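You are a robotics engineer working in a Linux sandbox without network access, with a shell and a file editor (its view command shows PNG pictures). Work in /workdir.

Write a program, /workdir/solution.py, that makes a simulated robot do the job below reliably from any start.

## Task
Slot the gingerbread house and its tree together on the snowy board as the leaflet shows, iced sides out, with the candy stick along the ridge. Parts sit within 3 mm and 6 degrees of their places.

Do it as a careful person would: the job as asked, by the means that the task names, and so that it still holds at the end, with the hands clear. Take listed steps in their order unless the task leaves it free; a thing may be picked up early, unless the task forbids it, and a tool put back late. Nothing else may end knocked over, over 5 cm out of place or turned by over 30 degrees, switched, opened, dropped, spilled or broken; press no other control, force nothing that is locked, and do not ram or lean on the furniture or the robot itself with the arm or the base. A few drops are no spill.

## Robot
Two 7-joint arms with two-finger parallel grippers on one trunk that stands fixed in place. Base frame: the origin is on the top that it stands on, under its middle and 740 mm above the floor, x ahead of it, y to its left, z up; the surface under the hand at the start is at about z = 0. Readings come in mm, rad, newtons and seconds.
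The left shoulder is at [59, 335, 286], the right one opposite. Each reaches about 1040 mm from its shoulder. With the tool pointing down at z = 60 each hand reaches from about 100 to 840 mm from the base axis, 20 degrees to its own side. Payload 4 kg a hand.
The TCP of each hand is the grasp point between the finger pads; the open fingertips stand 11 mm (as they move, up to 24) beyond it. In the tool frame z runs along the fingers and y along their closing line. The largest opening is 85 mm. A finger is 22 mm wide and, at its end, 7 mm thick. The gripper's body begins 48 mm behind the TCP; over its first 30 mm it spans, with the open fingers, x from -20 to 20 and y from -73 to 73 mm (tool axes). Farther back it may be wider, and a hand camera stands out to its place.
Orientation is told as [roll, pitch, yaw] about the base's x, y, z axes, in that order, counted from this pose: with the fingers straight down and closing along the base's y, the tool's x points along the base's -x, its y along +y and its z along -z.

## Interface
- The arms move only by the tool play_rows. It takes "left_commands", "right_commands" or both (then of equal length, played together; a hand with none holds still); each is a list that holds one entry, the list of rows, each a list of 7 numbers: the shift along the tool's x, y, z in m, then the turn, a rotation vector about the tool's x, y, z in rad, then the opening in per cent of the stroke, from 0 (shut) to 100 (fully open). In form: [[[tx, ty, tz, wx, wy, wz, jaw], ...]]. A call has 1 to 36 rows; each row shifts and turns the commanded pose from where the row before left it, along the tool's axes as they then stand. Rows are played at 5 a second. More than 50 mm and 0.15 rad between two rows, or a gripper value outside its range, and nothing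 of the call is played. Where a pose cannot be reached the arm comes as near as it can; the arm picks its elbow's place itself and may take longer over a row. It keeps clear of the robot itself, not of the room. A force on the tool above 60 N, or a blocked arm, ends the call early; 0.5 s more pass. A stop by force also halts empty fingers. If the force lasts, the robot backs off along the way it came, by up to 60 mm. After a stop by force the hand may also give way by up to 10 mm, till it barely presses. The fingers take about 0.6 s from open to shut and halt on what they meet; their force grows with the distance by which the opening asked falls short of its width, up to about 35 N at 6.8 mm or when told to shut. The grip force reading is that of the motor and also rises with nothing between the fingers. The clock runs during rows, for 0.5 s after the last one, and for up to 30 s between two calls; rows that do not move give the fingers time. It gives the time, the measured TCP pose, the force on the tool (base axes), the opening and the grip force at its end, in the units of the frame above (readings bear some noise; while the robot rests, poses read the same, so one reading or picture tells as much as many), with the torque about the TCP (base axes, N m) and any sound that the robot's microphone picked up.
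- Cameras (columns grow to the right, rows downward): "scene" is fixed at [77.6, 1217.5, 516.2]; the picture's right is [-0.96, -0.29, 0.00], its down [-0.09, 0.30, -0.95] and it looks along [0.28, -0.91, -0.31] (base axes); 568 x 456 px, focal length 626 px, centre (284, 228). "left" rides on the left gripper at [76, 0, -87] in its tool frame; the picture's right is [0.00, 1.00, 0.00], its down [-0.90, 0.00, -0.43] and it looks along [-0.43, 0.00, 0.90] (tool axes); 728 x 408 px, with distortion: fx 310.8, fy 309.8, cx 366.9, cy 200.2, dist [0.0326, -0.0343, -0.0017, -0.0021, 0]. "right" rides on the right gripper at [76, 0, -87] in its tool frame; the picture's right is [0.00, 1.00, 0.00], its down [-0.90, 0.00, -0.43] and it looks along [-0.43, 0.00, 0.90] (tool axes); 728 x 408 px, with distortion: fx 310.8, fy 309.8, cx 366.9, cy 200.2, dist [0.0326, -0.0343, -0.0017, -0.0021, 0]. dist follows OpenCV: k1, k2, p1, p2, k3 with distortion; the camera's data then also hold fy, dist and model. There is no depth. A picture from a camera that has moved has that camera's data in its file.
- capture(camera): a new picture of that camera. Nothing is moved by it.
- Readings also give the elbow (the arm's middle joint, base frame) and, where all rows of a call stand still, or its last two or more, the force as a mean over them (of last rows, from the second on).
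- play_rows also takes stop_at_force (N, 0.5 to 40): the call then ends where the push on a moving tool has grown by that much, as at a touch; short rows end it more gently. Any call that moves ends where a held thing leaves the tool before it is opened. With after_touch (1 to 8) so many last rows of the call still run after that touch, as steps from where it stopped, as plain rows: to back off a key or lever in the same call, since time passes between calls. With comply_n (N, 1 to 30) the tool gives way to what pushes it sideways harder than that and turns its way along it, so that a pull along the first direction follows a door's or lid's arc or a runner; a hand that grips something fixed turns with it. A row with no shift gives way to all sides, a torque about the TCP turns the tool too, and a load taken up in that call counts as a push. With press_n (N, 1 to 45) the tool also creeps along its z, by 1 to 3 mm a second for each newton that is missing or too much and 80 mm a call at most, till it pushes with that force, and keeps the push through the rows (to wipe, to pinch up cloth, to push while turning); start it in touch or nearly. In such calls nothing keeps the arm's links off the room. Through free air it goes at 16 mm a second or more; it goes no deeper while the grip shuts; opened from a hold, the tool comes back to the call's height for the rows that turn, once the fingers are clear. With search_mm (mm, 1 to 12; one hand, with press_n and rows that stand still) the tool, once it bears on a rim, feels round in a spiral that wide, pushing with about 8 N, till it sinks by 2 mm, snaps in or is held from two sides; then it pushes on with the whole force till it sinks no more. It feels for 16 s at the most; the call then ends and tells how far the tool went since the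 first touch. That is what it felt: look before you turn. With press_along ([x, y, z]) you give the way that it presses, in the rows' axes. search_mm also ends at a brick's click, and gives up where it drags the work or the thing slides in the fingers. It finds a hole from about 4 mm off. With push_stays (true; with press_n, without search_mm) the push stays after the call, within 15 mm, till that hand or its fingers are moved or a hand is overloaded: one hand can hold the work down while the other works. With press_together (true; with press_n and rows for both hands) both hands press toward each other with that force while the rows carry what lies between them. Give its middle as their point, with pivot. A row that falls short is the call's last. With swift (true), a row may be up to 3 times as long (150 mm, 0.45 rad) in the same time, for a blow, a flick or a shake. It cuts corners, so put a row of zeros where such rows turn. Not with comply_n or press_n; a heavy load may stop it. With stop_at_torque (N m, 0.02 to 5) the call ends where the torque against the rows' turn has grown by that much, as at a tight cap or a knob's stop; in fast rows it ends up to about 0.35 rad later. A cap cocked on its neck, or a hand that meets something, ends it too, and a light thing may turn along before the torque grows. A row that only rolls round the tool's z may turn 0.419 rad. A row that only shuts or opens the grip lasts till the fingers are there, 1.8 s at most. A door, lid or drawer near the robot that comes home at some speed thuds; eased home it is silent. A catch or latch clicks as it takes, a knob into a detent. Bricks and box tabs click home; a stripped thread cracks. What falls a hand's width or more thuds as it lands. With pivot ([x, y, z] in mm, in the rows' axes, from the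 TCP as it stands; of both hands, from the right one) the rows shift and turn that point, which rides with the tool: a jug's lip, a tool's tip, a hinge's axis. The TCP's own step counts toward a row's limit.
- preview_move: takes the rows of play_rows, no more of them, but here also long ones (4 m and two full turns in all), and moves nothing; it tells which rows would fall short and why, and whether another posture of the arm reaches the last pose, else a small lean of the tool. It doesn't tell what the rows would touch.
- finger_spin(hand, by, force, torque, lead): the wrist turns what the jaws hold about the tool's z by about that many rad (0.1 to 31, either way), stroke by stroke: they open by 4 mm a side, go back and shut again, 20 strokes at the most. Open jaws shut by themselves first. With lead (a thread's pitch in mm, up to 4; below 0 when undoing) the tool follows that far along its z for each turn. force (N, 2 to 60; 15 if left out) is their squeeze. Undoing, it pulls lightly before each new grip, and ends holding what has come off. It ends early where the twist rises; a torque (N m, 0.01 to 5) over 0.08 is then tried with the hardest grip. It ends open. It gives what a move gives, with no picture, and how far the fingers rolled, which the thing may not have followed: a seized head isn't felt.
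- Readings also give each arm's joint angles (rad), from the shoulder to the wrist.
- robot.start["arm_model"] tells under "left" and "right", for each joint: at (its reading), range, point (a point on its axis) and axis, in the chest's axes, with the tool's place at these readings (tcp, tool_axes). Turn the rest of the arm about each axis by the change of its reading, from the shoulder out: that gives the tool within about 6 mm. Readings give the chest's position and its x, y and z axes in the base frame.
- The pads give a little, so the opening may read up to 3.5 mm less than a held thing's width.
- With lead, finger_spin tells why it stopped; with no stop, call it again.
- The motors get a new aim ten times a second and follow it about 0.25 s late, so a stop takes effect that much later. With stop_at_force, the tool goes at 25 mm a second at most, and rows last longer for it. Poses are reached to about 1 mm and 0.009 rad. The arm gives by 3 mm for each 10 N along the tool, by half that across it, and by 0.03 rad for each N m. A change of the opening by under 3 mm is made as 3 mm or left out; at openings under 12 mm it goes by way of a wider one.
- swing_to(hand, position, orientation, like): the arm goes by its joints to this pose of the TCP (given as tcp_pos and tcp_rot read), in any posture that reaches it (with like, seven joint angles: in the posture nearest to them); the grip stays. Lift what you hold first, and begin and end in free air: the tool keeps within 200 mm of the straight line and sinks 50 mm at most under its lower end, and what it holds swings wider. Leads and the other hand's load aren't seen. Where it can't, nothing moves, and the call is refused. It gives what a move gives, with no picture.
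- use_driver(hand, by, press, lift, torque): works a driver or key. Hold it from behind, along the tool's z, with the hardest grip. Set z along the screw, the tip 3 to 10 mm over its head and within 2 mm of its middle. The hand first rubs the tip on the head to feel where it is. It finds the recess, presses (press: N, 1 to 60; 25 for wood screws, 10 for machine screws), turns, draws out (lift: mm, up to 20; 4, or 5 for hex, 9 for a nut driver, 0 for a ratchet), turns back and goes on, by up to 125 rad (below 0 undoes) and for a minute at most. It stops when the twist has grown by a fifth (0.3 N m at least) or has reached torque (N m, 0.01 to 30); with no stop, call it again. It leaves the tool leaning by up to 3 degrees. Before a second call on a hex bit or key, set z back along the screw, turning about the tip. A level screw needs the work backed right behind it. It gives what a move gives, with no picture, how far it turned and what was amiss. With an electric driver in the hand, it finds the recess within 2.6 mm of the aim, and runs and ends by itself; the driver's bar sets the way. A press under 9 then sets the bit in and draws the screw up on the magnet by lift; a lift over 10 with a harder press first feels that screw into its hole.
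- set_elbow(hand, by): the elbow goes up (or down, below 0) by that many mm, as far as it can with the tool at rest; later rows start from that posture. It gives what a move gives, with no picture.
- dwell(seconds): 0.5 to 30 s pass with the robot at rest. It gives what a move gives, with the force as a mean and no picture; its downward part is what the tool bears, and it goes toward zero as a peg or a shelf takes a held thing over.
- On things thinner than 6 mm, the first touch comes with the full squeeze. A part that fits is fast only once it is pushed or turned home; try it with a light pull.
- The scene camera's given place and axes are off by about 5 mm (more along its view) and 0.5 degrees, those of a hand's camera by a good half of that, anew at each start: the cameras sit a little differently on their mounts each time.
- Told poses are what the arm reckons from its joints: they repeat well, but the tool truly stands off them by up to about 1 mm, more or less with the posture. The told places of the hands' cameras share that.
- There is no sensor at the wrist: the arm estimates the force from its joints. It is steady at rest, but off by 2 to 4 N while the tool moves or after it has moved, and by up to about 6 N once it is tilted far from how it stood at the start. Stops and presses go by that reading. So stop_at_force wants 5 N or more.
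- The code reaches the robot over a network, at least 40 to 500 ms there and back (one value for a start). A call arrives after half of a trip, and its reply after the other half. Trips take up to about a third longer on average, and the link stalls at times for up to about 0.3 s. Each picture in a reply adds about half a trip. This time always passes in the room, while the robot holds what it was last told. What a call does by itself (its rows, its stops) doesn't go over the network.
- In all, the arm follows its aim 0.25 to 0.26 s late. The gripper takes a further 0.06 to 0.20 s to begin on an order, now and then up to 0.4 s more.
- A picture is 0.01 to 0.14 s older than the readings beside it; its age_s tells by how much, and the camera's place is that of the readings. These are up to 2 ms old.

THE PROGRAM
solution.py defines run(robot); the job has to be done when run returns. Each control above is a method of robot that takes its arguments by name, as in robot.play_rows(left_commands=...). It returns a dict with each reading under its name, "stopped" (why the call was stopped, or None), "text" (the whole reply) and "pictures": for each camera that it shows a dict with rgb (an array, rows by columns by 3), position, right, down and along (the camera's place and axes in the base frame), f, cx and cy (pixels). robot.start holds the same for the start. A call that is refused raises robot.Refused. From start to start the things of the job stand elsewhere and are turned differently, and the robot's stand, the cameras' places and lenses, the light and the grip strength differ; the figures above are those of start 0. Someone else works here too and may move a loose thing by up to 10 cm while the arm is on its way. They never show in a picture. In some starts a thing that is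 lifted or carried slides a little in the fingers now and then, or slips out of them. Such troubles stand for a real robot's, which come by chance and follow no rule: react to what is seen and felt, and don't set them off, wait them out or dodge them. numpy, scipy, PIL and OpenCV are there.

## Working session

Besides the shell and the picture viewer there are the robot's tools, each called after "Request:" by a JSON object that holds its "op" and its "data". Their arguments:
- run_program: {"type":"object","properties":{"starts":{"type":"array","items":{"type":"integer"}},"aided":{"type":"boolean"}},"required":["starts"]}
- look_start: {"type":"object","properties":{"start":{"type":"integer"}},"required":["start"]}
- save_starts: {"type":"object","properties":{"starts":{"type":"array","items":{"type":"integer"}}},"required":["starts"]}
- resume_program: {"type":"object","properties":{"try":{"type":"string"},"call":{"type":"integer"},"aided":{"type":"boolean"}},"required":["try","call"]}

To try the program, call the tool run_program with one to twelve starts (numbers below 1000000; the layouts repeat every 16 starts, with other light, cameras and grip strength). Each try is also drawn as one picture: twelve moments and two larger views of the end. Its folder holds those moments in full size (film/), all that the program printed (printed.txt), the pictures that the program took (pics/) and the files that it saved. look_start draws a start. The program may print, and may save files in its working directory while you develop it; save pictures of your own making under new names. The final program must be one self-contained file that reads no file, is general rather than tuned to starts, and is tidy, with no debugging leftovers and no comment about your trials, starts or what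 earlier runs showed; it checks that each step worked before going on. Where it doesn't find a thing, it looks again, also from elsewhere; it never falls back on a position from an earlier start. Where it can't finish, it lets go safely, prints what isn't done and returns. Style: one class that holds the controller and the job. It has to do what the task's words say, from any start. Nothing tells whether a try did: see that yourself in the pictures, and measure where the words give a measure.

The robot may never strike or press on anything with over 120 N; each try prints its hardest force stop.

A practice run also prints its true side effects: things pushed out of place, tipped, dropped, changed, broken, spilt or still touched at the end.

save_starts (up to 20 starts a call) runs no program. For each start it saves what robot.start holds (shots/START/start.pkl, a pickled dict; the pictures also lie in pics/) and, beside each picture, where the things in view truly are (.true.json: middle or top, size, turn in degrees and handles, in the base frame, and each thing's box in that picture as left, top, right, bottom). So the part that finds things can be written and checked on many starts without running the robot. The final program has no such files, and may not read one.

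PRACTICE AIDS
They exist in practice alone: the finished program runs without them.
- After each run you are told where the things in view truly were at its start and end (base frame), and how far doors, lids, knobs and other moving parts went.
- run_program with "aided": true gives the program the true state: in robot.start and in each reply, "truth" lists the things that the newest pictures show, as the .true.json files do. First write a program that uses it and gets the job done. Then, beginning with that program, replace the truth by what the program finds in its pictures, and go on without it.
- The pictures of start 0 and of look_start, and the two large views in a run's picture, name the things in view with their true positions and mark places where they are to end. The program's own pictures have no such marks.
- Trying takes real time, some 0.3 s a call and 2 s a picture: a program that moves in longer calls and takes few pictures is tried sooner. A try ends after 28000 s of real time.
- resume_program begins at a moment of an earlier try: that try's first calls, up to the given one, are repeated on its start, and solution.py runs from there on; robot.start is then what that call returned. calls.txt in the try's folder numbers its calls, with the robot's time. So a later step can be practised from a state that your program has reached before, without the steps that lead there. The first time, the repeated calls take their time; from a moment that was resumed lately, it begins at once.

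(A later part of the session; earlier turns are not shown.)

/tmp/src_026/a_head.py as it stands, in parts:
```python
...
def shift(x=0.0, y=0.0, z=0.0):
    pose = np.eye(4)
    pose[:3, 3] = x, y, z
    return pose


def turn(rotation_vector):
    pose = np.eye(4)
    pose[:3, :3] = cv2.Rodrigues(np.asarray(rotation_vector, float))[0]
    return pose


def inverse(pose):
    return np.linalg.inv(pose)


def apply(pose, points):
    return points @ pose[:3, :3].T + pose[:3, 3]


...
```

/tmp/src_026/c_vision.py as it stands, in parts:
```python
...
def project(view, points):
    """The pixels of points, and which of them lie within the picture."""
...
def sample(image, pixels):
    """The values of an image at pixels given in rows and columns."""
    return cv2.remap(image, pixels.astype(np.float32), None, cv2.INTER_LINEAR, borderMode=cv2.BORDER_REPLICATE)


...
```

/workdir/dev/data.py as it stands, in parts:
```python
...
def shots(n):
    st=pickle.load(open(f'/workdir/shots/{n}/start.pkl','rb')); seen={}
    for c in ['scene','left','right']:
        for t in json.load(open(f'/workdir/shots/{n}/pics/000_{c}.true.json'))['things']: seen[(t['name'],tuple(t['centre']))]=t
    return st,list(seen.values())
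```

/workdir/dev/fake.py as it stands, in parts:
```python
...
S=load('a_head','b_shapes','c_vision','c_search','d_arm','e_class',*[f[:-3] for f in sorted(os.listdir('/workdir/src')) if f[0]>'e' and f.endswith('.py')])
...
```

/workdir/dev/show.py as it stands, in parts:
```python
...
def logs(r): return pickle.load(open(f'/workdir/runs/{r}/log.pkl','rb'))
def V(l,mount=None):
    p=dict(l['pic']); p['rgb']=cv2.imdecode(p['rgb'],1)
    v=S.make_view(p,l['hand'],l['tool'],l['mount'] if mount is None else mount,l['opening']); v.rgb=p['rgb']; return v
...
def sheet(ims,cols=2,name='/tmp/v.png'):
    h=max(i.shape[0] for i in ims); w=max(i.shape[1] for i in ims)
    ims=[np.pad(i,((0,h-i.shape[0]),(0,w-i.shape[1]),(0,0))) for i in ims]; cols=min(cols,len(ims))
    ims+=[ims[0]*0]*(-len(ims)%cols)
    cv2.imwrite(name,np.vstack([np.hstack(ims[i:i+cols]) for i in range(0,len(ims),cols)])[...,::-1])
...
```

View /tmp/v.png

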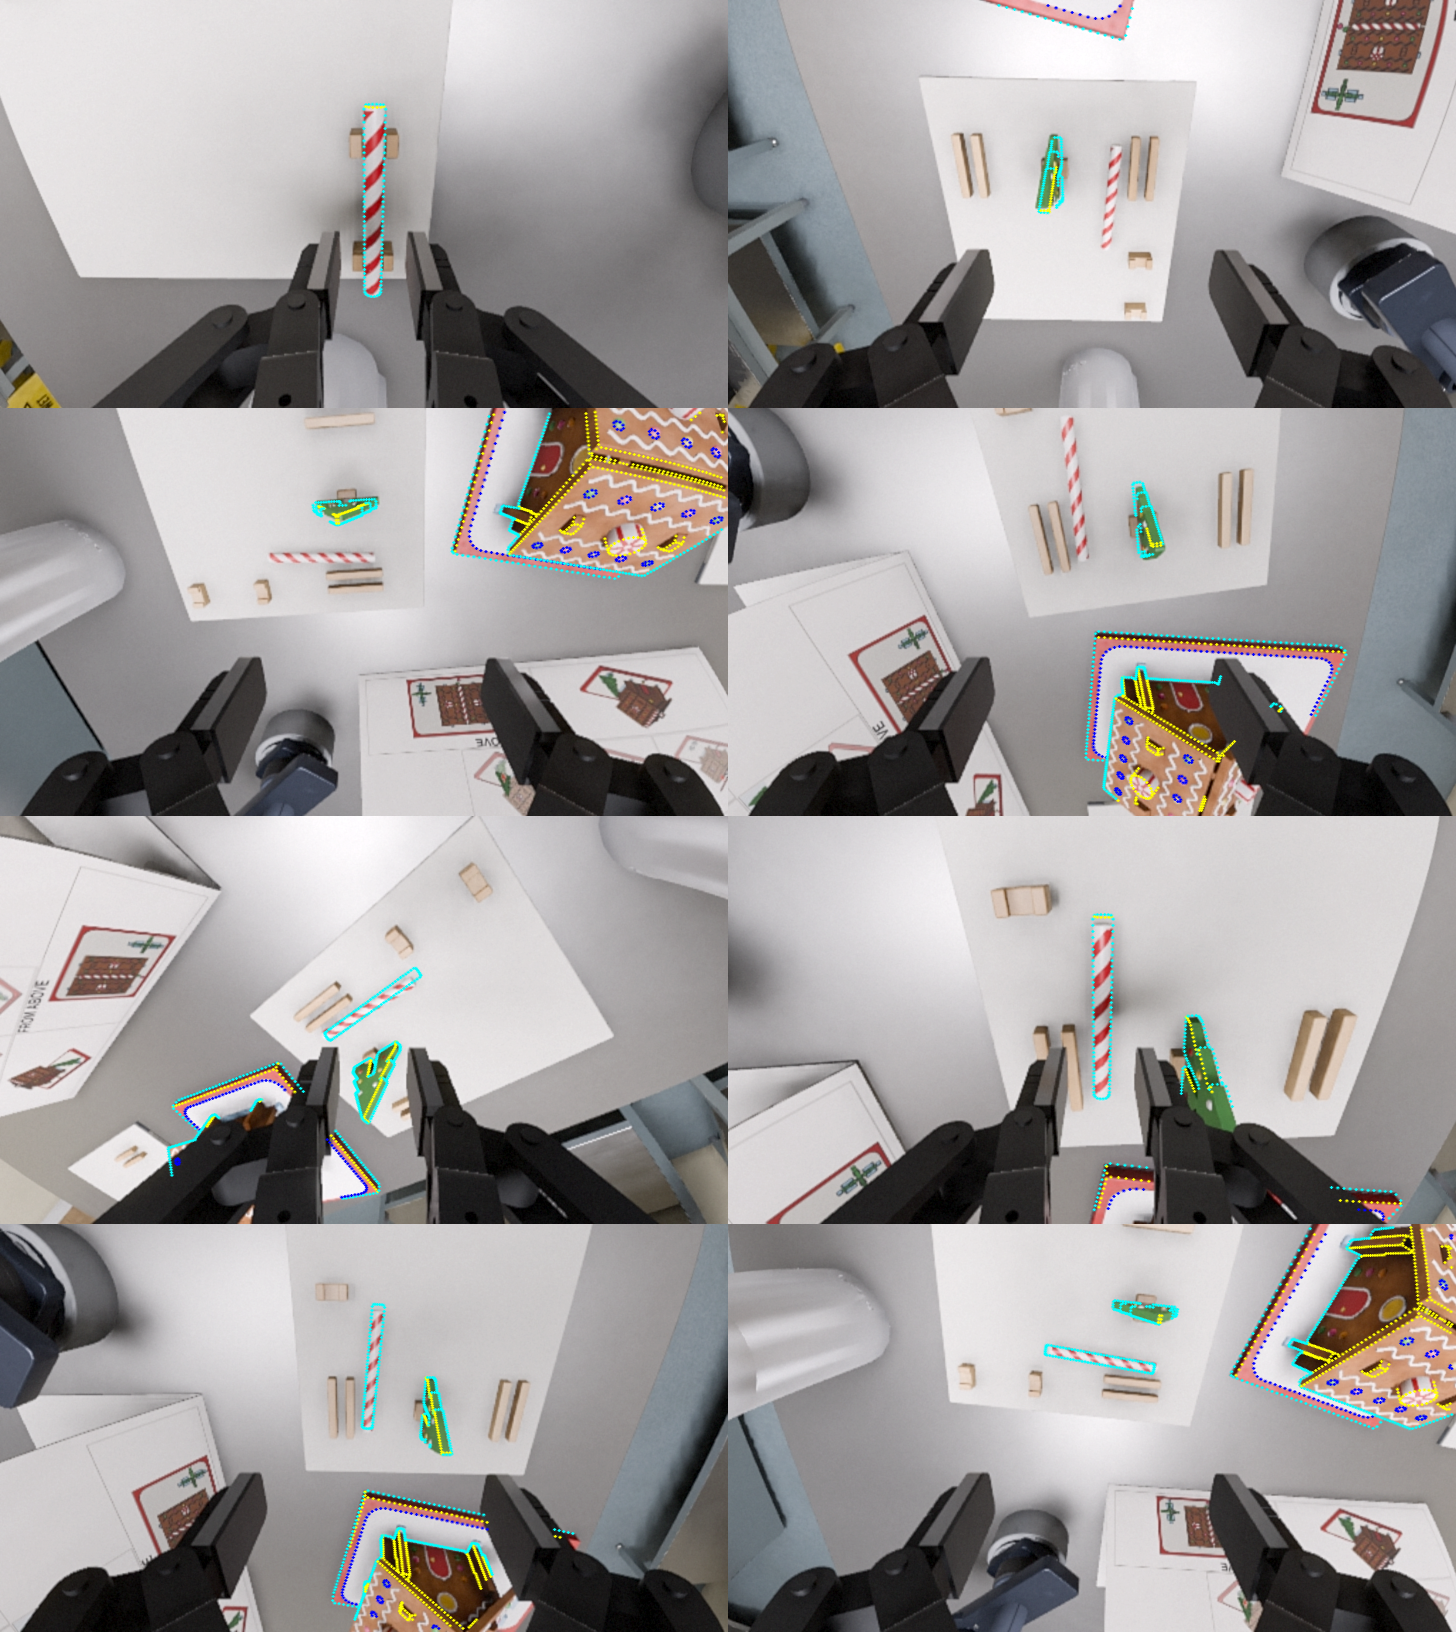

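```bash
cd /workdir; for s in 36 37 38 39 40 41 42 43 45; do echo "== $s $(tail -1 runs/027_start$s/calls.txt)"; grep -E "False|!|F " runs/027_start$s/trace.txt | cut -c1-220; done
```

```text
== 36 247 369.8 s play_rows
   ! 106 160.5 stopped in row 23 (right hand): the force on the tool changed by as much as was asked; the commanded pose now lies on the row's line, as far along as the tool got []
== 37 254 339.9 s play_rows
8 5.8 take_stock False board s0.99 err[-1.4, -2.7, 0.0] tilt0; gable s0.90 err[-2.1, 1.3, 0.2] tilt0; roof s0.89 err[2.4, -2.6, -0.0] tilt0; gable s0.89 err[-2.0, 1.8, 0.2] tilt0; wall s0.89 err[-2.0, 1.9, -0.0] tilt0; t
   ! 141 192.9 stopped in row 22 (right hand): the force on the tool changed by as much as was asked; the commanded pose now lies on the row's line, as far along as the tool got []
== 38 359 486.9 s play_rows
   ! 60 83.2 stopped in row 10 (right hand): the force on the tool changed by as much as was asked; the commanded pose now lies on the row's line, as far along as the tool got []
76 101.7 check False wall s0.88 err[0.1, 0.5, -0.1] tilt3 place None off[-0.4, 0.5, 1.9, -0.2, -2.5, 0.3]
   ! 197 272.0 stopped in row 18 (right hand): the force on the tool changed by as much as was asked; the commanded pose now lies on the row's line, as far along as the tool got []
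199 273.1 slot_in False off[-0.6, -0.5, 14.1, -0.2, 1.6, 0.2] f[-1.3, -0.5, 1.8]
289 393.9 check False short tree s0.80 err[0.4, -0.9, -0.7] tilt5 place None off[1.8, 0.2, 1.3, 0.1, 5.2, -0.2]
== 39 288 456.9 s play_rows
   ! 62 99.6 stopped in row 10 (right hand): the force on the tool changed by as much as was asked; the commanded pose now lies on the row's line, as far along as the tool got []
78 121.4 check False wall s0.86 err[-0.7, -0.1, -0.2] tilt3 place None off[-0.6, -0.0, 1.8, -0.2, -2.5, -0.0]
   ! 129 200.1 stopped in row 21 (right hand): the force on the tool changed by as much as was asked; the commanded pose now lies on the row's line, as far along as the tool got []
== 40 251 363.9 s play_rows
10 13.7 take_stock False  missing ['wall', 'wall', 'gable', 'gable', 'roof', 'roof', 'candy', 'short tree', 'tall tree']
14 17.8 take_stock False  missing ['wall', 'wall', 'gable', 'gable', 'roof', 'roof', 'candy', 'short tree', 'tall tree']
   ! 70 104.8 stopped in row 17 (right hand): the force on the tool changed by as much as was asked; the commanded pose now lies on the row's line, as far along as the tool got []
== 41 256 354.1 s play_rows
== 42 255 398.7 s play_rows
== 43 289 468.2 s play_rows
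   ! 39 66.2 stopped in row 17 (right hand): the force on the tool changed by as much as was asked; the commanded pose now lies on the row's line, as far along as the tool got []
219 355.8 check False short tree s0.81 err[0.6, -0.4, -0.6] tilt5 place None off[-1.9, 0.3, 1.4, -0.1, -5.0, 0.6]
== 45 270 499.8 s play_rows
   ! 108 203.0 stopped in row 22 (right hand): the force on the tool changed by as much as was asked; the commanded pose now lies on the row's line, as far along as the tool got []
   ! 128 238.4 stopped in row 8 (right hand): the held thing left the tool; the commanded pose is now the measured one []
128 238.4 bring False board s0.97 err[-0.2, 0.2, 0.0] tilt0
137 252.7 take_stock True board s0.96 err[-0.1, -0.3, 0.0] tilt0; roof s0.99 err[1.8, 1.8, 0.0] tilt0; tall tree s0.88 err[0.9, 1.9, -0.0] tilt0; candy s0.75 err[-1.6, -2.1, -0.0] tilt90; short tree s0.75 err[-0.6, -0.0,
```

```bash
cd /workdir; cat /tmp/t19.py; cat /tmp/ed.py; cat /tmp/tf.py; cat dev/drop.py; cat dev/fake.py | head -120
```

```text
import sys; sys.path.insert(0,'/workdir/dev')
import show
from fake import *
def state(run,call,n):
    L=show.logs(run); l=[l for l in L if l['call']>call][0]
    f=Fake(n); b=f.b=S.HouseBuilder(f); T=[S.Record(**t) for t in l['things']]
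    for t in T:
        if t.kind!='board' and list(t.spread)==list(S.AS_IT_CAME): t.spread=S.AS_IT_CAME
    b.board=[t for t in T if t.kind=='board'][0]; b.parts=[t for t in T if t.kind!='board']; return b
if __name__=='__main__':
  for run,call,n,kind in [('021_start0',107,0,'tall tree'),('021_start6',50,6,'tall tree'),('021_start6',63,6,'tall tree'),('021_start6',89,6,'tall tree')]:
    b=state(run,call,n); p=[p for p in b.parts if p.kind==kind][0]
    print(run,call,S.middle_of(p).round(),p.pose[2,:3].round(2),'low',S.apply(p.pose,S.HULLS[kind])[:,2].min().round(1))
    print('  edge gaps',[round(b.hand_gap(p.pose@g.pose,g.opening,p),1) for g in S.edge_grips(p)],'face',[round(b.hand_gap(p.pose@g.pose,g.opening,p),1) for g in S.touches(p)])
    r=b.relay_plan(p); d=b.nudge_plan(p); print('  ',r and round(r.cost),d and round(d.cost))
def sub(path, old, new, count=1):
    s=open(path).read()
    assert old in s, (path, old[:60])
    open(path,'w').write(s.replace(old,new,count))
def cut(path, start, end, new):
    s=open(path).read(); i=s.index(start); j=s.index(end,i)
    open(path,'w').write(s[:i]+new+s[j:])
a='src/a_head.py'; b='src/b_shapes.py'; e='src/e_class.py'; f='src/f_job.py'; c='src/c_search.py'; v='src/c_vision.py'; d='src/d_arm.py'
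import sys,re
# compact trace: only fallen parts in the stock
run=sys.argv[1]; a=int(sys.argv[2]); b=int(sys.argv[3]); skip=sys.argv[4:] ; last=None
for l in open(f'/workdir/runs/{run}/trace.txt'):
    w=l.split()
    if not w: continue
    n=w[1] if w[0]=='!' else w[0]
    if n.isdigit(): cur=int(n)
    else: cur=locals().get('cur',0)
    if not a<=cur<=b or (len(w)>2 and w[2] in skip+['calibrate']): continue
    l=l.rstrip().replace(', ',',').replace('-0.0','0').replace('0.0,','0,')
    if len(w)>2 and w[2]=='take_stock':
        p=l.split(';'); l=f"{w[0]} stock"+''.join(x.split('missing')[0] for x in p if re.search(r'F( |$)',x.split('missing')[0]) and 'False' not in x)+' miss'+l.split('missing')[1]
    l=re.sub(r'the force on the tool changed.*','force',l); l=re.sub(r'^(\d+) [\d.]+ ',r'\1 ',l)
    if l!=last: print(l[:150])
    last=l

# ---- development only: lets go of each kind of part once, soon after the lift, to rehearse the recovery
_Base=Logged
class Logged(_Base):
    def __init__(s,robot):
        super().__init__(robot); s.rng=np.random.default_rng(int(robot.start['pictures']['left']['rgb'].astype(int).sum())%9973); s.drops=list(DROP_KINDS); s.story=[]
    def put(s,plan):
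        h=plan.hand; kind=plan.part.kind
        if kind in s.drops:
            s.drops.remove(kind); was=s.jaw[h]*.85; up=s.rng.uniform(18,45)
            s.play({h:[(shift(z=18)@s.aim[h],None,11),(shift(*s.rng.normal(0,5,2),up)@s.aim[h]@turn(s.rng.normal(0,.1,3)),None,20)]}); here=s.aim[h]
            s.play({h:[(here,was+20,5)]+[(here,None,5)]*2+[(shift(z=40)@here,None,20),(shift(z=40)@here,was,5),(shift(z=40)@here,was,5)]})
            note('DROPPED',kind,round(up)); s.story.append('\n'+kind+':')
        return super().put(plan)
    def choose(s,kind):
        for p in s.loose(kind):
            if lies_flat(p) and FORCE_DRAG and not any('shove' in w for w in s.story): p.hemmed_in=True
        return super().choose(kind)
    def carry_out(s,plan):
        if plan.part.spread is not AS_IT_CAME: s.story.append(f"{plan.action.__name__ if plan.action==s.fetch else 'relay' if plan.action==s.relay else 'shove'}@{s.robot.n}/{np.degrees(np.arccos(plan.part.pose[2,2])):.0f}")
        super().carry_out(plan)
    def build(s):
        try: super().build()
        finally: print(' '.join(s.story).replace('\n',''))
DROP_KINDS=['wall','gable','short tree','tall tree','candy','roof']; FORCE_DRAG=False
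# kinematic stand-in for the robot: checks plans offline (truth only)
import sys,pickle,json,numpy as np
sys.path.insert(0,'/workdir/dev')
from data import *
import os
S=load('a_head','b_shapes','c_vision','c_search','d_arm','e_class',*[f[:-3] for f in sorted(os.listdir('/workdir/src')) if f[0]>'e' and f.endswith('.py')])
class Fake:
    Refused=ValueError
    def __init__(s,n):
        s.start,s.truth=shots(n); s.now=dict(s.start); s.arms={h:S.make_arm(s.start,h) for h in S.HANDS}
        s.q={h:np.array(s.start[h+'_joint angles']) for h in S.HANDS}; s.cmd={h:S.forward(s.arms[h],s.q[h][None])[0][0] for h in S.HANDS}
        s.worst={}; s.tag=''; s.b=None
        t=([t for t in s.truth if 'leaflet' in t['name']]+[dict(centre=[250,-210,0],yaw=136,size=[420,193,265])])[0]; s.leaf=S.shift(*t['centre'][:2])@S.turn(S.Z*t['yaw']*S.DEG); w,d,h=t['size']
        bd=[t for t in s.truth if 'snowy' in t['name']][0]; g=np.sign(S.apply(S.inverse(s.leaf),np.array(bd['centre']))[1])
        o=[(g*d/2,0),(-g*d/2,h),(-g*d/2,0)]; o=o if g>0 else o[::-1]
        s.lshape=[S.prism(o,w,S.turn(S.Z*np.pi/2)@S.UPRIGHT,spacing=200)]
    def low(s,key,v,info=''):
        if v<s.worst.get(key,(1e9,))[0]: s.worst[key]=(round(float(v),2),s.tag,info)
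    def rep(s):
        s.now=dict(s.now); s.now['text']=''
        for h in S.HANDS:
            T=S.forward(s.arms[h],s.q[h][None])[0][0]
            s.now[h+'_tcp_pos']=T[:3,3].round(1).tolist(); s.now[h+'_tcp_rot']=S.Rotation.from_matrix((T@S.DOWN)[:3,:3]).as_euler('xyz').tolist(); s.now[h+'_joint angles']=s.q[h].tolist()
        return s.now
    def play_rows(s,**kw):
        for h in S.HANDS:
            if h+'_commands' in kw:
                rows=kw[h+'_commands'][0]; assert len(rows)<=36
                for r in rows:
                    assert S.norm(np.array(r[:3]))<=0.05 and S.norm(np.array(r[3:6]))<=0.15,r
                    s.cmd[h]=s.cmd[h]@S.offset(np.array(r[:6])*np.repeat([1000,1],3))
                    q,m,p=S.follow(s.arms[h],s.q[h][None],s.cmd[h][None],5); s.q[h]=q[0]
                    mm=np.minimum(q[0]-s.arms[h].limits[:,0],s.arms[h].limits[:,1]-q[0])
                    s.low('joint',mm.min(),f'{h[0]}{mm.argmin()+1}'); s.low('miss',-m[0])
                    B=S.hand_balls(r[6]*.85); c=S.apply(s.cmd[h],B[:,:3]); rad=B[:,3]
                    links=np.array([p[0,3]*(1-k)+p[0,5]*k for k in np.linspace(0,1,6)]); c=np.vstack([c,links]); rad=np.r_[rad,[50]*6]
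                    if s.b.held and h==s.b.busy: e=S.apply(s.cmd[h]@s.b.held.in_hand,S.HULLS[s.b.held.kind]); c=np.vstack([c,e]); rad=np.r_[rad,np.zeros(len(e))]
                    s.low('leaf',(S.distance_to(s.lshape,s.leaf,c)-rad).min())
                s.now[h+'_opening']=rows[-1][6]*.85+.7; s.now[h+'_grip_force']=3*(rows[-1][6]<26)
        s.now['t']+=len(rows)*.2+.7; return s.rep()
    def swing_to(s,hand,position,orientation,like):
        s.cmd[hand]=S.shift(*position)@S.turn(S.Rotation.from_euler('xyz',orientation).as_rotvec())@S.DOWN
        s.q[hand]=S.follow(s.arms[hand],np.array([like]),s.cmd[hand][None],9)[0][0]; return s.rep()
    def dwell(s,seconds): s.now['t']+=seconds+.2; return s.rep()
def sees(views,thing,*a,**k): thing.support=1; thing.shown=99; return True
S.read_ends=S.right_way_round=lambda *a:True; S.measure=sees; S.fit=sees
class B(S.HouseBuilder):
    busy=None; notes=None
    def look(s,*hands): s.wait(); s.robot.now['t']+=.3; return [None]
    def follow_board(s,*a,**k): return True
    def take_stock(s,views,thorough=False):
        if s.board is None:
            T=true_things(S,s.robot.truth)
            for t in T: t.place=None; t.facing_known=True; t.hemmed_in=False; t.spread=S.AS_IT_CAME
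            s.board=[t for t in T if t.kind=='board'][0]; s.parts=[t for t in T if t.kind!='board']
        return len(views)>=s.stations
    def next_plan(s):
        p=super().next_plan()
        if p: s.busy=p.hand; s.notes.append(f"{p.hand[0]}{p.cost:.0f}/{np.degrees(np.hypot(*S.tool_coordinates(p.grip.pose)[3:5])):.0f}"); s.robot.tag=p.part.kind
        return p
if __name__=='__main__':
    import io,contextlib
    for n in map(int,sys.argv[2:]):
        f=Fake(n); b=f.b=B(f); b.notes=[]; b.stations=int(sys.argv[1]); o=io.StringIO()
        with contextlib.redirect_stdout(o): b.build()
        print(n,'t',round(f.now['t']),f.worst,' '.join(b.notes),o.getvalue().strip()[:60].replace('The house and its tree are built.',''))
```

```bash
cd /workdir; python3 /tmp/tf.py 027_start45 118 165; echo; python3 /tmp/tf.py 027_start38 48 100; echo;  python3 /tmp/tf.py 027_start38 190 215; echo;  python3 /tmp/tf.py 027_start38 270 320; echo; python3 /tmp/tf.py 027_start43 200 245
```

```text
121 close_in True roof s0.91 err[-0.2,0.4,0.0] tilt0
126 squeeze True 21.6 2.4N
126 take True right roof f[0.2,0.6,-0.7]
   ! 128 238.4 stopped in row 8 (right hand): the held thing left the tool; the commanded pose is now the measured one []
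128 bring False board s0.97 err[-0.2,0.2,0.0] tilt0
137 stock roof s0.92 err[0.2,-0.5,0.4] tilt13F  miss []
137 next_plan  roof right place 0 cost 12 grip [0,0,32.3,0,0,-89.5]
146 close_in True roof s0.87 err[0,-0.3,1.0] tilt13
152 squeeze True 21.2 1.9N
152 take True right roof f[0.6,-0.4,-0.6]
156 look_at_load  roof s0.79 err[-1.0,0.3,0.6] tilt40 moved[-0.4,-0.4,-0.6,-0.7,-0.5,-0.2] o21.2
159 look_at_load  roof s0.76 err[-0.2,0.7,-0.2] tilt39 moved[-0.3,-0.3,-0.6,-0.7,-0.6,0] o21.2
159 bring True board s1.00 err[0,-0.5,0.0] tilt0
162 look_at_load  roof s0.79 err[0.1,-0.2,0.4] tilt40 moved[-0.1,-0.3,0.1,-0.7,-1.2,0.4] o21.2
162 slot_in True off[-0.4,0.5,-0.4,-0.8,-0.5,0.3] f[-1.0,-1.6,1.7]

50 close_in True wall s0.92 err[0.4,0.4,0.0] tilt0
52 squeeze True 6.7 3.7N
52 take True right wall f[-0.2,-0.9,-0.9]
56 look_at_load  wall s0.85 err[0.8,1.0,1.3] tilt1 moved[0.6,0.1,1.1,0.3,0.2,0.2] o6.7
59 look_at_load  wall s0.81 err[1.4,0.4,1.4] tilt0 moved[0.7,0.3,1.3,0.3,0,0.1] o6.7
59 bring True board s0.96 err[0.9,0.2,0.0] tilt0
   ! 60 83.2 stopped in row 10 (right hand): force
62 look_at_load  wall s0.80 err[-0.2,1.0,0.3] tilt2 moved[-0.3,0.3,0.5,-0.1,-0.5,0.3] o6.7
62 slot_in True off[-1.1,0.3,3.3,-0.1,-0.6,0.3] f[-1.4,-1.0,0.8]
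76 stock miss []
76 check False wall s0.88 err[0.1,0.5,-0.1] tilt3 place None off[-0.4,0.5,1.9,-0.2,-2.5,0.3]
85 stock miss []
85 next_plan  wall right place 1 cost 3 grip [0,0,52.0,0,0,179.1]
94 close_in True wall s0.89 err[0.2,0.5,-0.2] tilt3
97 squeeze True 6.7 2.5N
97 take True right wall f[0.2,1.0,-0.4]

193 look_at_load  roof s0.82 err[0.1,-0.6,0.6] tilt40 moved[0.4,-0.7,0.8,1.1,-0.1,-0.3] o21.3
196 look_at_load  roof s0.89 err[0.8,0,0.3] tilt40 moved[0.2,-0.8,0.5,1.2,0.2,-0.2] o21.3
196 bring True board s0.99 err[1.4,1.0,0.0] tilt0
   ! 197 272.0 stopped in row 18 (right hand): force
199 look_at_load  roof s0.82 err[-0.1,0,4.1] tilt40 moved[-0.9,-0.5,5.6,-0.4,1.8,0] o21.6
199 slot_in False off[-0.6,-0.5,14.1,-0.2,1.6,0.2] f[-1.3,-0.5,1.8]
212 look_at_load  roof s0.84 err[1.3,-0.6,-0.4] tilt38 moved[0.3,-0.9,1.6,0.2,0.5,-0.1] o21.3
215 look_at_load  roof s0.85 err[0.9,0.1,-1.1] tilt40 moved[0.3,-1.2,0.5,-1.4,0.2,-0.2] o21.3
215 bring True board s0.99 err[2.0,0.2,0.0] tilt0

272 look_at_load  short tree s0.65 err[-1.0,-1.0,-3.6] tilt1 moved[-0.3,-0.2,-3.9,-0.1,-0.6,0.3] o6.7
272 bring True board s0.98 err[1.3,-0.5,0.0] tilt0
275 look_at_load  short tree s0.64 err[-1.0,-1.1,2.2] tilt4 moved[0.2,-0.1,3.4,0,0.3,0.2] o6.7
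275 slot_in True off[1.0,0.2,5.2,-0.2,0.8,-0.3] f[-0.4,-1.9,0.8]
289 stock miss []
289 check False short tree s0.80 err[0.4,-0.9,-0.7] tilt5 place None off[1.8,0.2,1.3,0.1,5.2,-0.2]
298 stock miss []
298 next_plan  short tree right place 0 cost 3 grip [0,0,56.0,0,0,0.0]
307 close_in True short tree s0.82 err[0.5,-1.2,0.1] tilt5
311 squeeze True 6.7 2.3N
311 take True right short tree f[0,0,-1.1]
315 look_at_load  short tree s0.73 err[0.2,-1.4,0.8] tilt1 moved[0,-0.2,0.7,-0.2,0,0.5] o6.7
318 look_at_load  short tree s0.63 err[0.7,-0.6,0.9] tilt1 moved[-0.1,-0.3,0.7,-0.3,0,0.5] o6.7
318 bring True board s0.97 err[1.0,-0.4,0.0] tilt0

202 look_at_load  short tree s0.73 err[-0.2,0.6,0.2] tilt0 moved[0.3,-0.2,-0.2,-0.5,-0.4,-0.3] o6.7
202 bring True board s0.93 err[-0.4,0.9,0.0] tilt0
205 look_at_load  short tree s0.68 err[0.5,-0.2,0.2] tilt5 moved[-0.2,-0.1,1.7,-0.4,-0.4,-0.2] o6.7
205 slot_in True off[-2.0,0.2,2.2,0.2,0.2,0.3] f[2.0,1.3,4.6]
219 stock miss []
219 check False short tree s0.81 err[0.6,-0.4,-0.6] tilt5 place None off[-1.9,0.3,1.4,-0.1,-5.0,0.6]
228 stock miss []
228 next_plan  short tree right place 0 cost 3 grip [0,0,56.0,0,0,0.0]
237 close_in True short tree s0.81 err[0.5,-0.2,0.1] tilt5
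241 squeeze True 6.7 2.3N
241 take True right short tree f[-0.3,1.5,-0.8]
245 look_at_load  short tree s0.75 err[-0.1,0.6,0.1] tilt1 moved[0.1,0.1,0.4,0.1,-0.1,-0.1] o6.7
```

```bash
cd /workdir; cat > /tmp/t21.py <<'E'
import sys; sys.path.insert(0,'/workdir/dev')
import show; from show import S,np
for run,calls in [('027_start44',(165,172)),('027_start45',(121,131))]:
    L=show.logs(run)
    for c in calls:
        l=[l for l in L if l['call']>=c][0]
        print(run,l['call'],l['tool'][:3,3].round(),[(t['name'],t['centre'],t.get('tilt')) for t in l['truth'] if 'candy' in t['name'] or 'roof' in t['name'] or 'board' in t['name']])
E
python3 /tmp/t21.py; grep -l "left the tool" runs/*/trace.txt; grep -h "left the tool" runs/0[01]*/trace.txt runs/02[57]*/trace.txt | cut -c1-80; ls runs | tr '\n' ' '
```

```text
027_start44 165 [142. 186.  84.] [('snowy cake board', [486.0, 23.0, 11.0], 0), ('gingerbread roof', [493.0, 27.0, 99.0], 40), ('gingerbread roof', [419.0, -18.0, 99.0], 40), ('candy stick', [142.0, 186.0, 25.0], 90), ('second gingerbread board', [252.0, 188.0, 12.0], 0)]
027_start44 172 [282. 106. 195.] [('snowy cake board', [486.0, 23.0, 11.0], 0), ('gingerbread roof', [493.0, 27.0, 99.0], 40), ('gingerbread roof', [419.0, -18.0, 99.0], 40), ('candy stick', [237.0, 135.0, 13.0], 90), ('second gingerbread board', [252.0, 188.0, 12.0], 0)]
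027_start45 121 [ 710. -276.   85.] [('snowy cake board', [452.0, 19.0, 11.0], 0), ('gingerbread roof', [710.0, -277.0, 18.0], 0), ('gingerbread roof', [214.0, 274.0, 18.0], 0), ('candy stick', [127.0, 191.0, 25.0], 90), ('first gingerbread board', [648.0, -233.0, 10.0], 0)]
027_start45 131 [ 557. -132.  195.] [('snowy cake board', [452.0, 19.0, 11.0], 0), ('gingerbread roof', [550.0, -150.0, 20.0], 13), ('gingerbread roof', [214.0, 274.0, 18.0], 0), ('candy stick', [127.0, 191.0, 25.0], 90), ('first gingerbread board', [648.0, -233.0, 10.0], 0)]
runs/019_start30/trace.txt
runs/019_start31/trace.txt
runs/021_start6/trace.txt
runs/027_start44/trace.txt
runs/027_start45/trace.txt
   ! 187 313.6 stopped in row 3 (right hand): the held thing left the tool; the 
   ! 125 204.9 stopped in row 3 (right hand): the held thing left the tool; the 
   ! 169 309.2 stopped in row 5 (right hand): the held thing left the tool; the 
   ! 128 238.4 stopped in row 8 (right hand): the held thing left the tool; the 
002_start5 003_start5 004_start5 005_start5 006_start1 006_start3 006_start5 006_start6 007_start5 008_start3 008_start7 008_start9 009_start0 009_start2 009_start8 010_start2 010_start7 010_start8 011_start2 011_start3 011_start8 011_start9 012_start16 012_start17 012_start18 012_start19 012_start20 012_start21 012_start22 012_start23 013_start16 013_start17 014_start24 014_start28 014_start29 015_start24 015_start25 015_start26 015_start27 015_start29 015_start30 019_start1 019_start30 019_start31 020_start32 020_start33 020_start34 020_start35 021_start0 021_start3 021_start6 022_start3 023_start3 024_start2 024_start4 024_start7 024_start9 025_start2 025_start4 025_start5 025_start7 026_start2 026_start5 026_start7 027_start36 027_start37 027_start38 027_start39 027_start40 027_start41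 027_start42 027_start43 027_start44 027_start45 
```

View /workdir/runs/027_start45/film/00_0s.png

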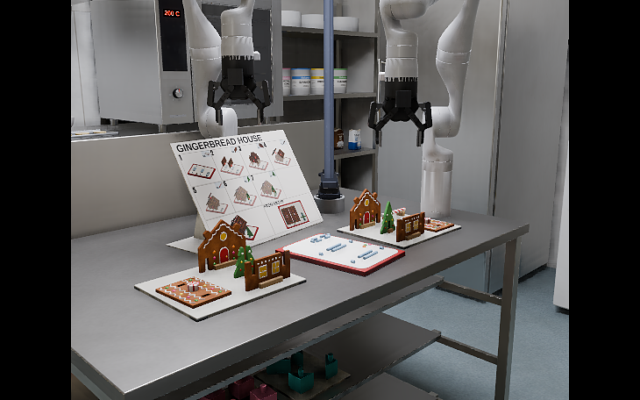

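```bash
cd /workdir; for r in runs/01[2-9]*; do echo "$r $(tail -1 $r/calls.txt) | $(grep -cE 'bring False|F( |;)' $r/trace.txt 2>/dev/null) | $(tail -1 $r/printed.txt | cut -c1-70)"; done; python3 /tmp/tf.py 019_start31 118 140;  python3 /tmp/tf.py 019_start30 180 200
```

```text
runs/012_start16 385 595.9 s play_rows | 16 | Not in place: roof, roof, candy, short tree, tall tree
runs/012_start17 381 649.4 s play_rows | 6 | Not in place: wall, wall, gable, gable, roof, candy
runs/012_start18 274 524.0 s play_rows | 4 | Not in place: gable, gable, candy
runs/012_start19 234 339.4 s play_rows | 0 | The house and its tree are built.
runs/012_start20 229 295.7 s play_rows | 0 | The house and its tree are built.
runs/012_start21 126 200.2 s play_rows | 0 | Not in place: gable, gable, roof, roof, candy
runs/012_start22 147 215.8 s play_rows | 0 | Not in place: wall, gable, gable, roof, roof, candy
runs/012_start23 241 362.8 s play_rows | 2 | The house and its tree are built.
runs/013_start16 160 226.2 s play_rows | 0 | 
runs/013_start17 173 239.1 s play_rows | 0 | 
runs/014_start24 399 651.4 s play_rows | 20 | Not in place: wall, wall, gable, gable, roof, roof, candy, short tree,
runs/014_start28 259 473.2 s play_rows | 0 | The house and its tree are built.
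runs/014_start29 349 607.5 s play_rows | 16 | Not in place: wall, wall, gable, gable, roof, roof, candy, short tree,
runs/015_start24 289 421.9 s play_rows | 0 | The house and its tree are built.
runs/015_start25 295 506.2 s play_rows | 0 | The house and its tree are built.
runs/015_start26 270 352.6 s play_rows | 0 | The house and its tree are built.
runs/015_start27 242 365.6 s play_rows | 0 | The house and its tree are built.
runs/015_start29 267 411.7 s play_rows | 0 | The house and its tree are built.
runs/015_start30 255 418.2 s play_rows | 0 | Not in place: roof, candy
runs/019_start1 300 473.6 s play_rows | 0 | The house and its tree are built.
runs/019_start30 288 478.3 s play_rows | 1 | The house and its tree are built.
runs/019_start31 244 391.4 s play_rows | 0 | The house and its tree are built.
121 close_in True roof s0.92 err[0,0,0] tilt0
   ! 125 204.9 stopped in row 3 (right hand): the held thing left the tool; the commanded pose is now the measured one []
125 squeeze True 21.2 2.2N
125 take True right roof f[-0.3,-2.4,0.8]
129 look_at_load  roof s0.89 err[0.4,-0.4,-1.1] tilt40 moved[0.6,-0.7,-0.9,-1.1,-0.5,-0.1] o21.2
132 look_at_load  roof s0.81 err[0.3,-0.3,-0.2] tilt40 moved[0.4,-0.6,-0.5,-0.7,-0.8,0.1] o21.2
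132 bring True board s0.93 err[-0.8,0.5,0.0] tilt0
135 look_at_load  roof s0.69 err[-0.4,0.3,0.2] tilt40 moved[-0.6,-0.5,0.9,-0.9,0.5,0] o21.2
135 slot_in True off[-0.8,0,-0.1,-1.0,0.7,-0.1] f[1.8,-1.4,1.6]
140 check True roof s0.89 err[-0.6,0.2,0.7] tilt40 place 1 off[0,0,0,0,0,0]
140 next_plan  roof right place 0 cost 6 grip [0,0,32.3,0,0,-89.5]
184 close_in True candy s0.71 err[0.3,-1.5,0] tilt90
186 squeeze True 9.7 20.8N
186 take True right candy f[-1.5,-1.2,-0.7]
   ! 187 313.6 stopped in row 3 (right hand): the held thing left the tool; the commanded pose is now the measured one []
196 stock candy s0.66 err[3.9,1.3,1.2] tilt99F  miss []
196 next_plan  candy right place 0 cost 20 grip [6.3,0,19.1,0,19.9,179.1]
```

```bash
cd /workdir; cat dev/data.py; cat > /tmp/t22.py <<'E'
import sys; sys.path.insert(0,'/workdir/dev')
from fake import *
import collections
rows=collections.defaultdict(list)
for n in list(range(1000,1032)):
    try: st,T=shots(n)
    except Exception as e: continue
    tr=[t for t in T if 'gingerbread board' in t['name']]
    if n==1000: print([(t['name'],t['size']) for t in T])
    for t in tr:
        F=S.shift(*t['centre'][:2])@S.turn(S.Z*t['yaw']*S.DEG)
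        own=[]
        for p in T:
            if p is t or not any(w in p['name'] for w in ('wall','gable','roof','tree','candy')): continue
            l=S.apply(S.inverse(F),np.array(p['centre'],float))
            if abs(l[0])<t['size'][0]/2 and abs(l[1])<t['size'][1]/2: own.append(f"{p['name'].split()[-1] if 'tree' not in p['name'] else p['name'][:4]}({l[0]:.0f},{l[1]:.0f},{(p['yaw']-t['yaw'])%180:.0f})")
        if n<1008: print(n,t['name'][:6],t['centre'][:2],t['yaw'],t['size'],' '.join(sorted(own)))
E
python3 /tmp/t22.py
```

```text
import sys,pickle,json,numpy as np,cv2,importlib.util,time
sys.path.insert(0,'/workdir/dev')
from geo import rect,save,tile,proj
def load(*parts):
    import types
    m=types.ModuleType('S'); exec(compile(''.join(open(f'/workdir/src/{p}.py').read() for p in parts),'S','exec'),m.__dict__); return m
NAMES={'snowy cake board':'board','gingerbread side wall':'wall','gingerbread gable':'gable','gingerbread roof':'roof','short biscuit tree':'short tree','tall biscuit tree':'tall tree','candy stick':'candy'}
def true_things(S,truth):
    out=[]
    for t in truth:
        k=NAMES.get(t['name'])
        if not k: continue
        c=np.array(t['centre']); yaw=t['yaw']*S.DEG
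        if k=='candy': P=S.shift(*c)@S.turn(S.Z*(yaw+np.pi/2))
        elif k=='board': P=S.shift(c[0],c[1],0)@S.turn(S.Z*yaw)
        elif k=='roof': P=S.shift(*c)@S.turn(S.Z*yaw)@S.turn(S.Y*t['tilt']*S.DEG)@S.shift(z=-10)
        else: P=S.shift(*c)@S.turn(S.Z*yaw)@S.shift(z=-t['size'][2]/2)
        out.append(S.Record(kind=k,pose=P,t=t))
    return out
def log(name): return pickle.load(open(f'/workdir/runs/{name}/log.pkl','rb'))
def shots(n):
    st=pickle.load(open(f'/workdir/shots/{n}/start.pkl','rb')); seen={}
    for c in ['scene','left','right']:
        for t in json.load(open(f'/workdir/shots/{n}/pics/000_{c}.true.json'))['things']: seen[(t['name'],tuple(t['centre']))]=t
    return st,list(seen.values())
[('snowy cake board', [260.0, 180.0, 22.0]), ('gingerbread side wall', [116.0, 7.0, 60.0]), ('gingerbread gable', [126.0, 7.0, 109.0]), ('gingerbread roof', [92.0, 124.0, 20.0]), ('short biscuit tree', [60.0, 7.0, 64.0]), ('gingerbread side wall', [116.0, 7.0, 60.0]), ('gingerbread gable', [126.0, 7.0, 109.0]), ('gingerbread roof', [92.0, 124.0, 20.0]), ('tall biscuit tree', [60.0, 7.0, 86.0]), ('candy stick', [10.0, 10.0, 110.0]), ('first gingerbread board', [270.0, 230.0, 19.0]), ('gingerbread leaflet', [420.0, 193.0, 265.0]), ('second gingerbread board', [270.0, 230.0, 24.0])]
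1000 first  [654.0, -223.0] 135.0 [270.0, 230.0, 19.0] gable(60,74,0) roof(-81,-74,156) shor(60,-5,0) wall(60,-80,0)
1000 second [247.0, 192.0] 133.0 [270.0, 230.0, 24.0] gable(-60,75,0) roof(72,-40,0) stick(75,80,89) tall(-59,-5,0) wall(-59,-80,0)
1001 second [279.0, 168.0] 138.0 [270.0, 230.0, 24.0] gable(-59,76,0) roof(96,-11,83) stick(76,80,90) tall(-60,-4,0) wall(-61,-79,0)
1001 first  [680.0, -264.0] 130.0 [270.0, 230.0, 19.0] gable(60,75,0) roof(-71,-40,0) shor(61,-5,0) wall(61,-80,0)
1002 first  [654.0, -223.0] 135.0 [270.0, 230.0, 19.0] gable(60,74,0) roof(-85,-41,0) shor(60,-5,0) wall(60,-80,0)
1002 second [237.0, 194.0] 135.0 [270.0, 230.0, 24.0] gable(-59,75,0) roof(73,-40,0) stick(76,80,89) tall(-59,-6,0) wall(-59,-81,0)
1003 first  [647.0, -230.0] 128.0 [270.0, 230.0, 19.0] gable(60,75,0) roof(-72,-40,0) shor(60,-5,0) wall(60,-80,0)
1003 second [237.0, 194.0] 135.0 [270.0, 230.0, 24.0] gable(-59,75,0) roof(73,-40,0) stick(76,80,89) tall(-59,-6,0) wall(-59,-81,0)
1004 first  [654.0, -232.0] 130.0 [270.0, 230.0, 19.0] gable(60,75,0) roof(-77,34,178) shor(60,-5,0) wall(60,-80,0)
1004 second [252.0, 188.0] 134.0 [270.0, 230.0, 24.0] gable(-60,76,0) roof(72,-39,0) stick(75,81,89) tall(-60,-5,0) wall(-60,-80,0)
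1005 first  [648.0, -233.0] 136.0 [270.0, 230.0, 19.0] gable(61,75,0) roof(-75,-11,3) shor(61,-5,0) wall(59,-80,0)
1005 second [237.0, 194.0] 135.0 [270.0, 230.0, 24.0] gable(-59,75,0) roof(73,-40,0) stick(76,80,89) tall(-59,-6,0) wall(-59,-81,0)
1006 first  [652.0, -234.0] 135.0 [270.0, 230.0, 19.0] gable(60,76,0) roof(-72,-40,0) shor(60,-5,0) wall(60,-80,0)
1006 second [237.0, 194.0] 135.0 [270.0, 230.0, 24.0] gable(-59,75,0) roof(73,-40,0) stick(76,80,89) tall(-59,-6,0) wall(-59,-81,0)
1007 first  [651.0, -234.0] 136.0 [270.0, 230.0, 19.0] gable(59,75,0) roof(-72,-40,0) shor(59,-4,0) wall(60,-80,0)
1007 second [246.0, 197.0] 132.0 [270.0, 230.0, 24.0] gable(-60,75,0) roof(94,-18,36) stick(75,80,90) tall(-60,-5,0) wall(-60,-80,0)
```

```bash
cd /workdir; for r in runs/02[0-6]*; do echo "${r#runs/} $(cat $r/printed.txt | tr '\n' ' ' | cut -c1-330)"; done
```

```text
020_start32 The house and its tree are built. 
020_start33 The house and its tree are built. 
020_start34 The house and its tree are built. 
020_start35 Not in place: short tree, tall tree 
021_start0 wall ok 111 fetch@48/82 fetch@65/0; tall tree recover 31; short tree ok 132 method@132/89; gable ok 112 method@216/105; candy recover 63 fetch@290/0; roof ok 102 fetch@352/0; 
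021_start3 tall tree recover 58; candy recover 74; solution.py:611: RuntimeWarning: divide by zero encountered in divide   stripe = np.cos(np.angle(spiral / wave)) > 0.5 roof recover 85; short tree ok 185 method@206/99; File "solution.py", line 1659, in run     try: b.build()          ~~~~~~~^^   File "solution.py", line 1688, in build    
021_start6 tall tree ok 283 method@50/75 method@63/74 method@76/74 method@89/74; short tree recover 44; wall recover 253 fetch@194/13 fetch@212/14 fetch@230/14 fetch@248/14 fetch@266/14 fetch@284/14 fetch@302/14; gable ok 139 method@345/91; roof ok 82 fetch@412/0; candy recover 42; 
022_start3 {'left_tcp_pos': [151.3, -153.0, 40.3], 'left_tcp_rot': [-0.003, -0.007, 1.901], 'left_ft_force': [-0.6, -1.0, 0.3], 'left_ft_torque': [0.05, -0.09, 0.02], 'left_opening': 46.1, 'left_grip_force': 0.1, 'left_joint angles': [1.375, 0.764, -0.014, 1.676, 0.017, 0.71, -0.157], "left joints allow a turn about the tool's z of": [4.01
023_start3 (25.4, 20.6, 20.6) [-0.4, -1.1, 0.8] [151.1, -153.1, 41.1] 21.1 0.8 stopped in row 3 (left hand): the force on the tool passed its limit a (20.6,) [6.6, -10.0, 13.5] [160.3, -163.5, 51.4] 33.1 16.5 None (46, 46, 46) [-0.6, -0.1, 0.4] [151.7, -153.0, 41.2] 46.3 0.0 None (25.4, 20.6, 20.6) [-0.3, -0.2, 0.4] [151.8, -153.0, 41.2] 2
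024_start2 Not in place: roof, candy wall: fetch@41/0 fetch@59/1 gable: fetch@141/0 roof: short tree: fetch@257/0 tall tree: nudge@303/89 relay@316/87 
024_start4 Not in place: roof, candy wall: nudge@43/104 relay@56/104 gable: relay@169/53 nudge@190/53 relay@203/59 nudge@224/59 fetch@237/68 roof: short tree: fetch@366/0 fetch@396/10 tall tree: relay@421/77 
024_start7 Not in place: gable, gable, roof, roof, candy, short tree, tall tree wall: fetch@52/5 nudge@100/100 relay@113/99 gable: relay@205/101 nudge@239/95 relay@252/95 nudge@273/95 relay@286/95 nudge@307/95 relay@320/95 short tree: nudge@362/90 nudge@375/89 nudge@388/90 nudge@401/90 nudge@414/89 nudge@427/89 nudge@440/89 
024_start9 Not in place: wall, wall, gable, gable, roof, roof, candy, short tree, tall tree wall: nudge@43/109 nudge@56/100 nudge@69/101 nudge@82/101 nudge@95/101 nudge@108/101 nudge@121/101 short tree: nudge@154/99 nudge@167/79 nudge@180/88 nudge@193/89 nudge@206/89 nudge@219/89 nudge@232/88 
025_start2 Not in place: roof, candy wall: fetch@41/0 gable: fetch@139/41 roof: short tree: nudge@273/96 relay@286/95 fetch@350/5 tall tree: relay@398/86 
025_start4 Not in place: roof, roof, candy wall: nudge@43/104 relay@56/104 nudge@99/96 relay@112/89 gable: fetch@222/1 roof: short tree: fetch@354/15 tall tree: fetch@400/18 
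025_start5 Not in place: wall, wall, gable, gable, roof, roof, candy, tall tree wall: nudge@47/108 relay@60/101 nudge@98/103 relay@111/102 nudge@135/102 relay@148/101 nudge@171/102 short tree: relay@206/105 tall tree: nudge@276/89 nudge@289/90 nudge@302/89 nudge@315/90 nudge@328/91 nudge@341/89 nudge@354/90 
025_start7 Not in place: gable, gable, roof, roof, candy wall: fetch@53/1 gable: nudge@126/100 relay@139/99 nudge@187/95 relay@200/95 nudge@221/95 relay@234/95 nudge@255/95 short tree: fetch@290/0 tall tree: fetch@337/18 
026_start2 Not in place: wall, gable, gable, roof, roof, candy, tall tree wall: shove@41/109 short tree: relay@96/94 tall tree: shove@177/106 shove@189/85 shove@201/85 shove@213/86 shove@225/87 shove@237/87 shove@249/88 
026_start5 Not in place: wall, gable, gable, roof, roof, candy wall: relay@45/102 shove@83/102 relay@95/104 short tree: relay@161/97 tall tree: relay@231/97 shove@296/103 relay@309/101 
026_start7 Not in place: wall, gable, gable, roof, roof, candy, short tree, tall tree wall: shove@41/98 short tree: shove@97/117 shove@109/86 shove@121/90 relay@133/89 shove@183/91 shove@195/89 shove@207/91 shove@219/95 
```

```bash
cd /workdir; cat > /tmp/t23.py <<'E'
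import sys; sys.path.insert(0,'/workdir/dev')
import show; from show import S,np,cv2
L=show.logs('027_start44')
def ortho(l,F,x0,x1,y0,y1,z,sc=2.5):
    v=show.V(l); xs=np.arange(x0,x1,1/sc); ys=np.arange(y1,y0,-1/sc)
    P=np.stack(np.broadcast_arrays(xs[None],ys[:,None],z),-1).astype(float)
    px,w=S.project(v,S.apply(F,P)); im=S.sample(v.rgb,px)*w[...,None].astype(np.uint8)
    for x in range(-140,141,20): cv2.line(im,(int((x-x0)*sc),0),(int((x-x0)*sc),8 if x else 20),(255,0,0))
    for y in range(-140,141,20): cv2.line(im,(0,int((y1-y)*sc)),(8 if y else 20,int((y1-y)*sc)),(255,0,0))
    return im
cal=[l for l in L if l['tag']=='look_round'][:4]
B=[t for t in cal[-1]['things'] if t['kind']=='board'][0]['pose']
l=[l for l in L if l['call']==172][0]; t=[t for t in l['truth'] if 'second' in t['name']][0]
F=S.shift(*t['centre'][:2])@S.turn(S.Z*t['yaw']*S.DEG)
show.sheet([ortho(cal[0],B,-140,140,-100,100,22),ortho(l,F,-140,140,-120,120,20)])
E
python3 /tmp/t23.py
```

```text
(no output)
```

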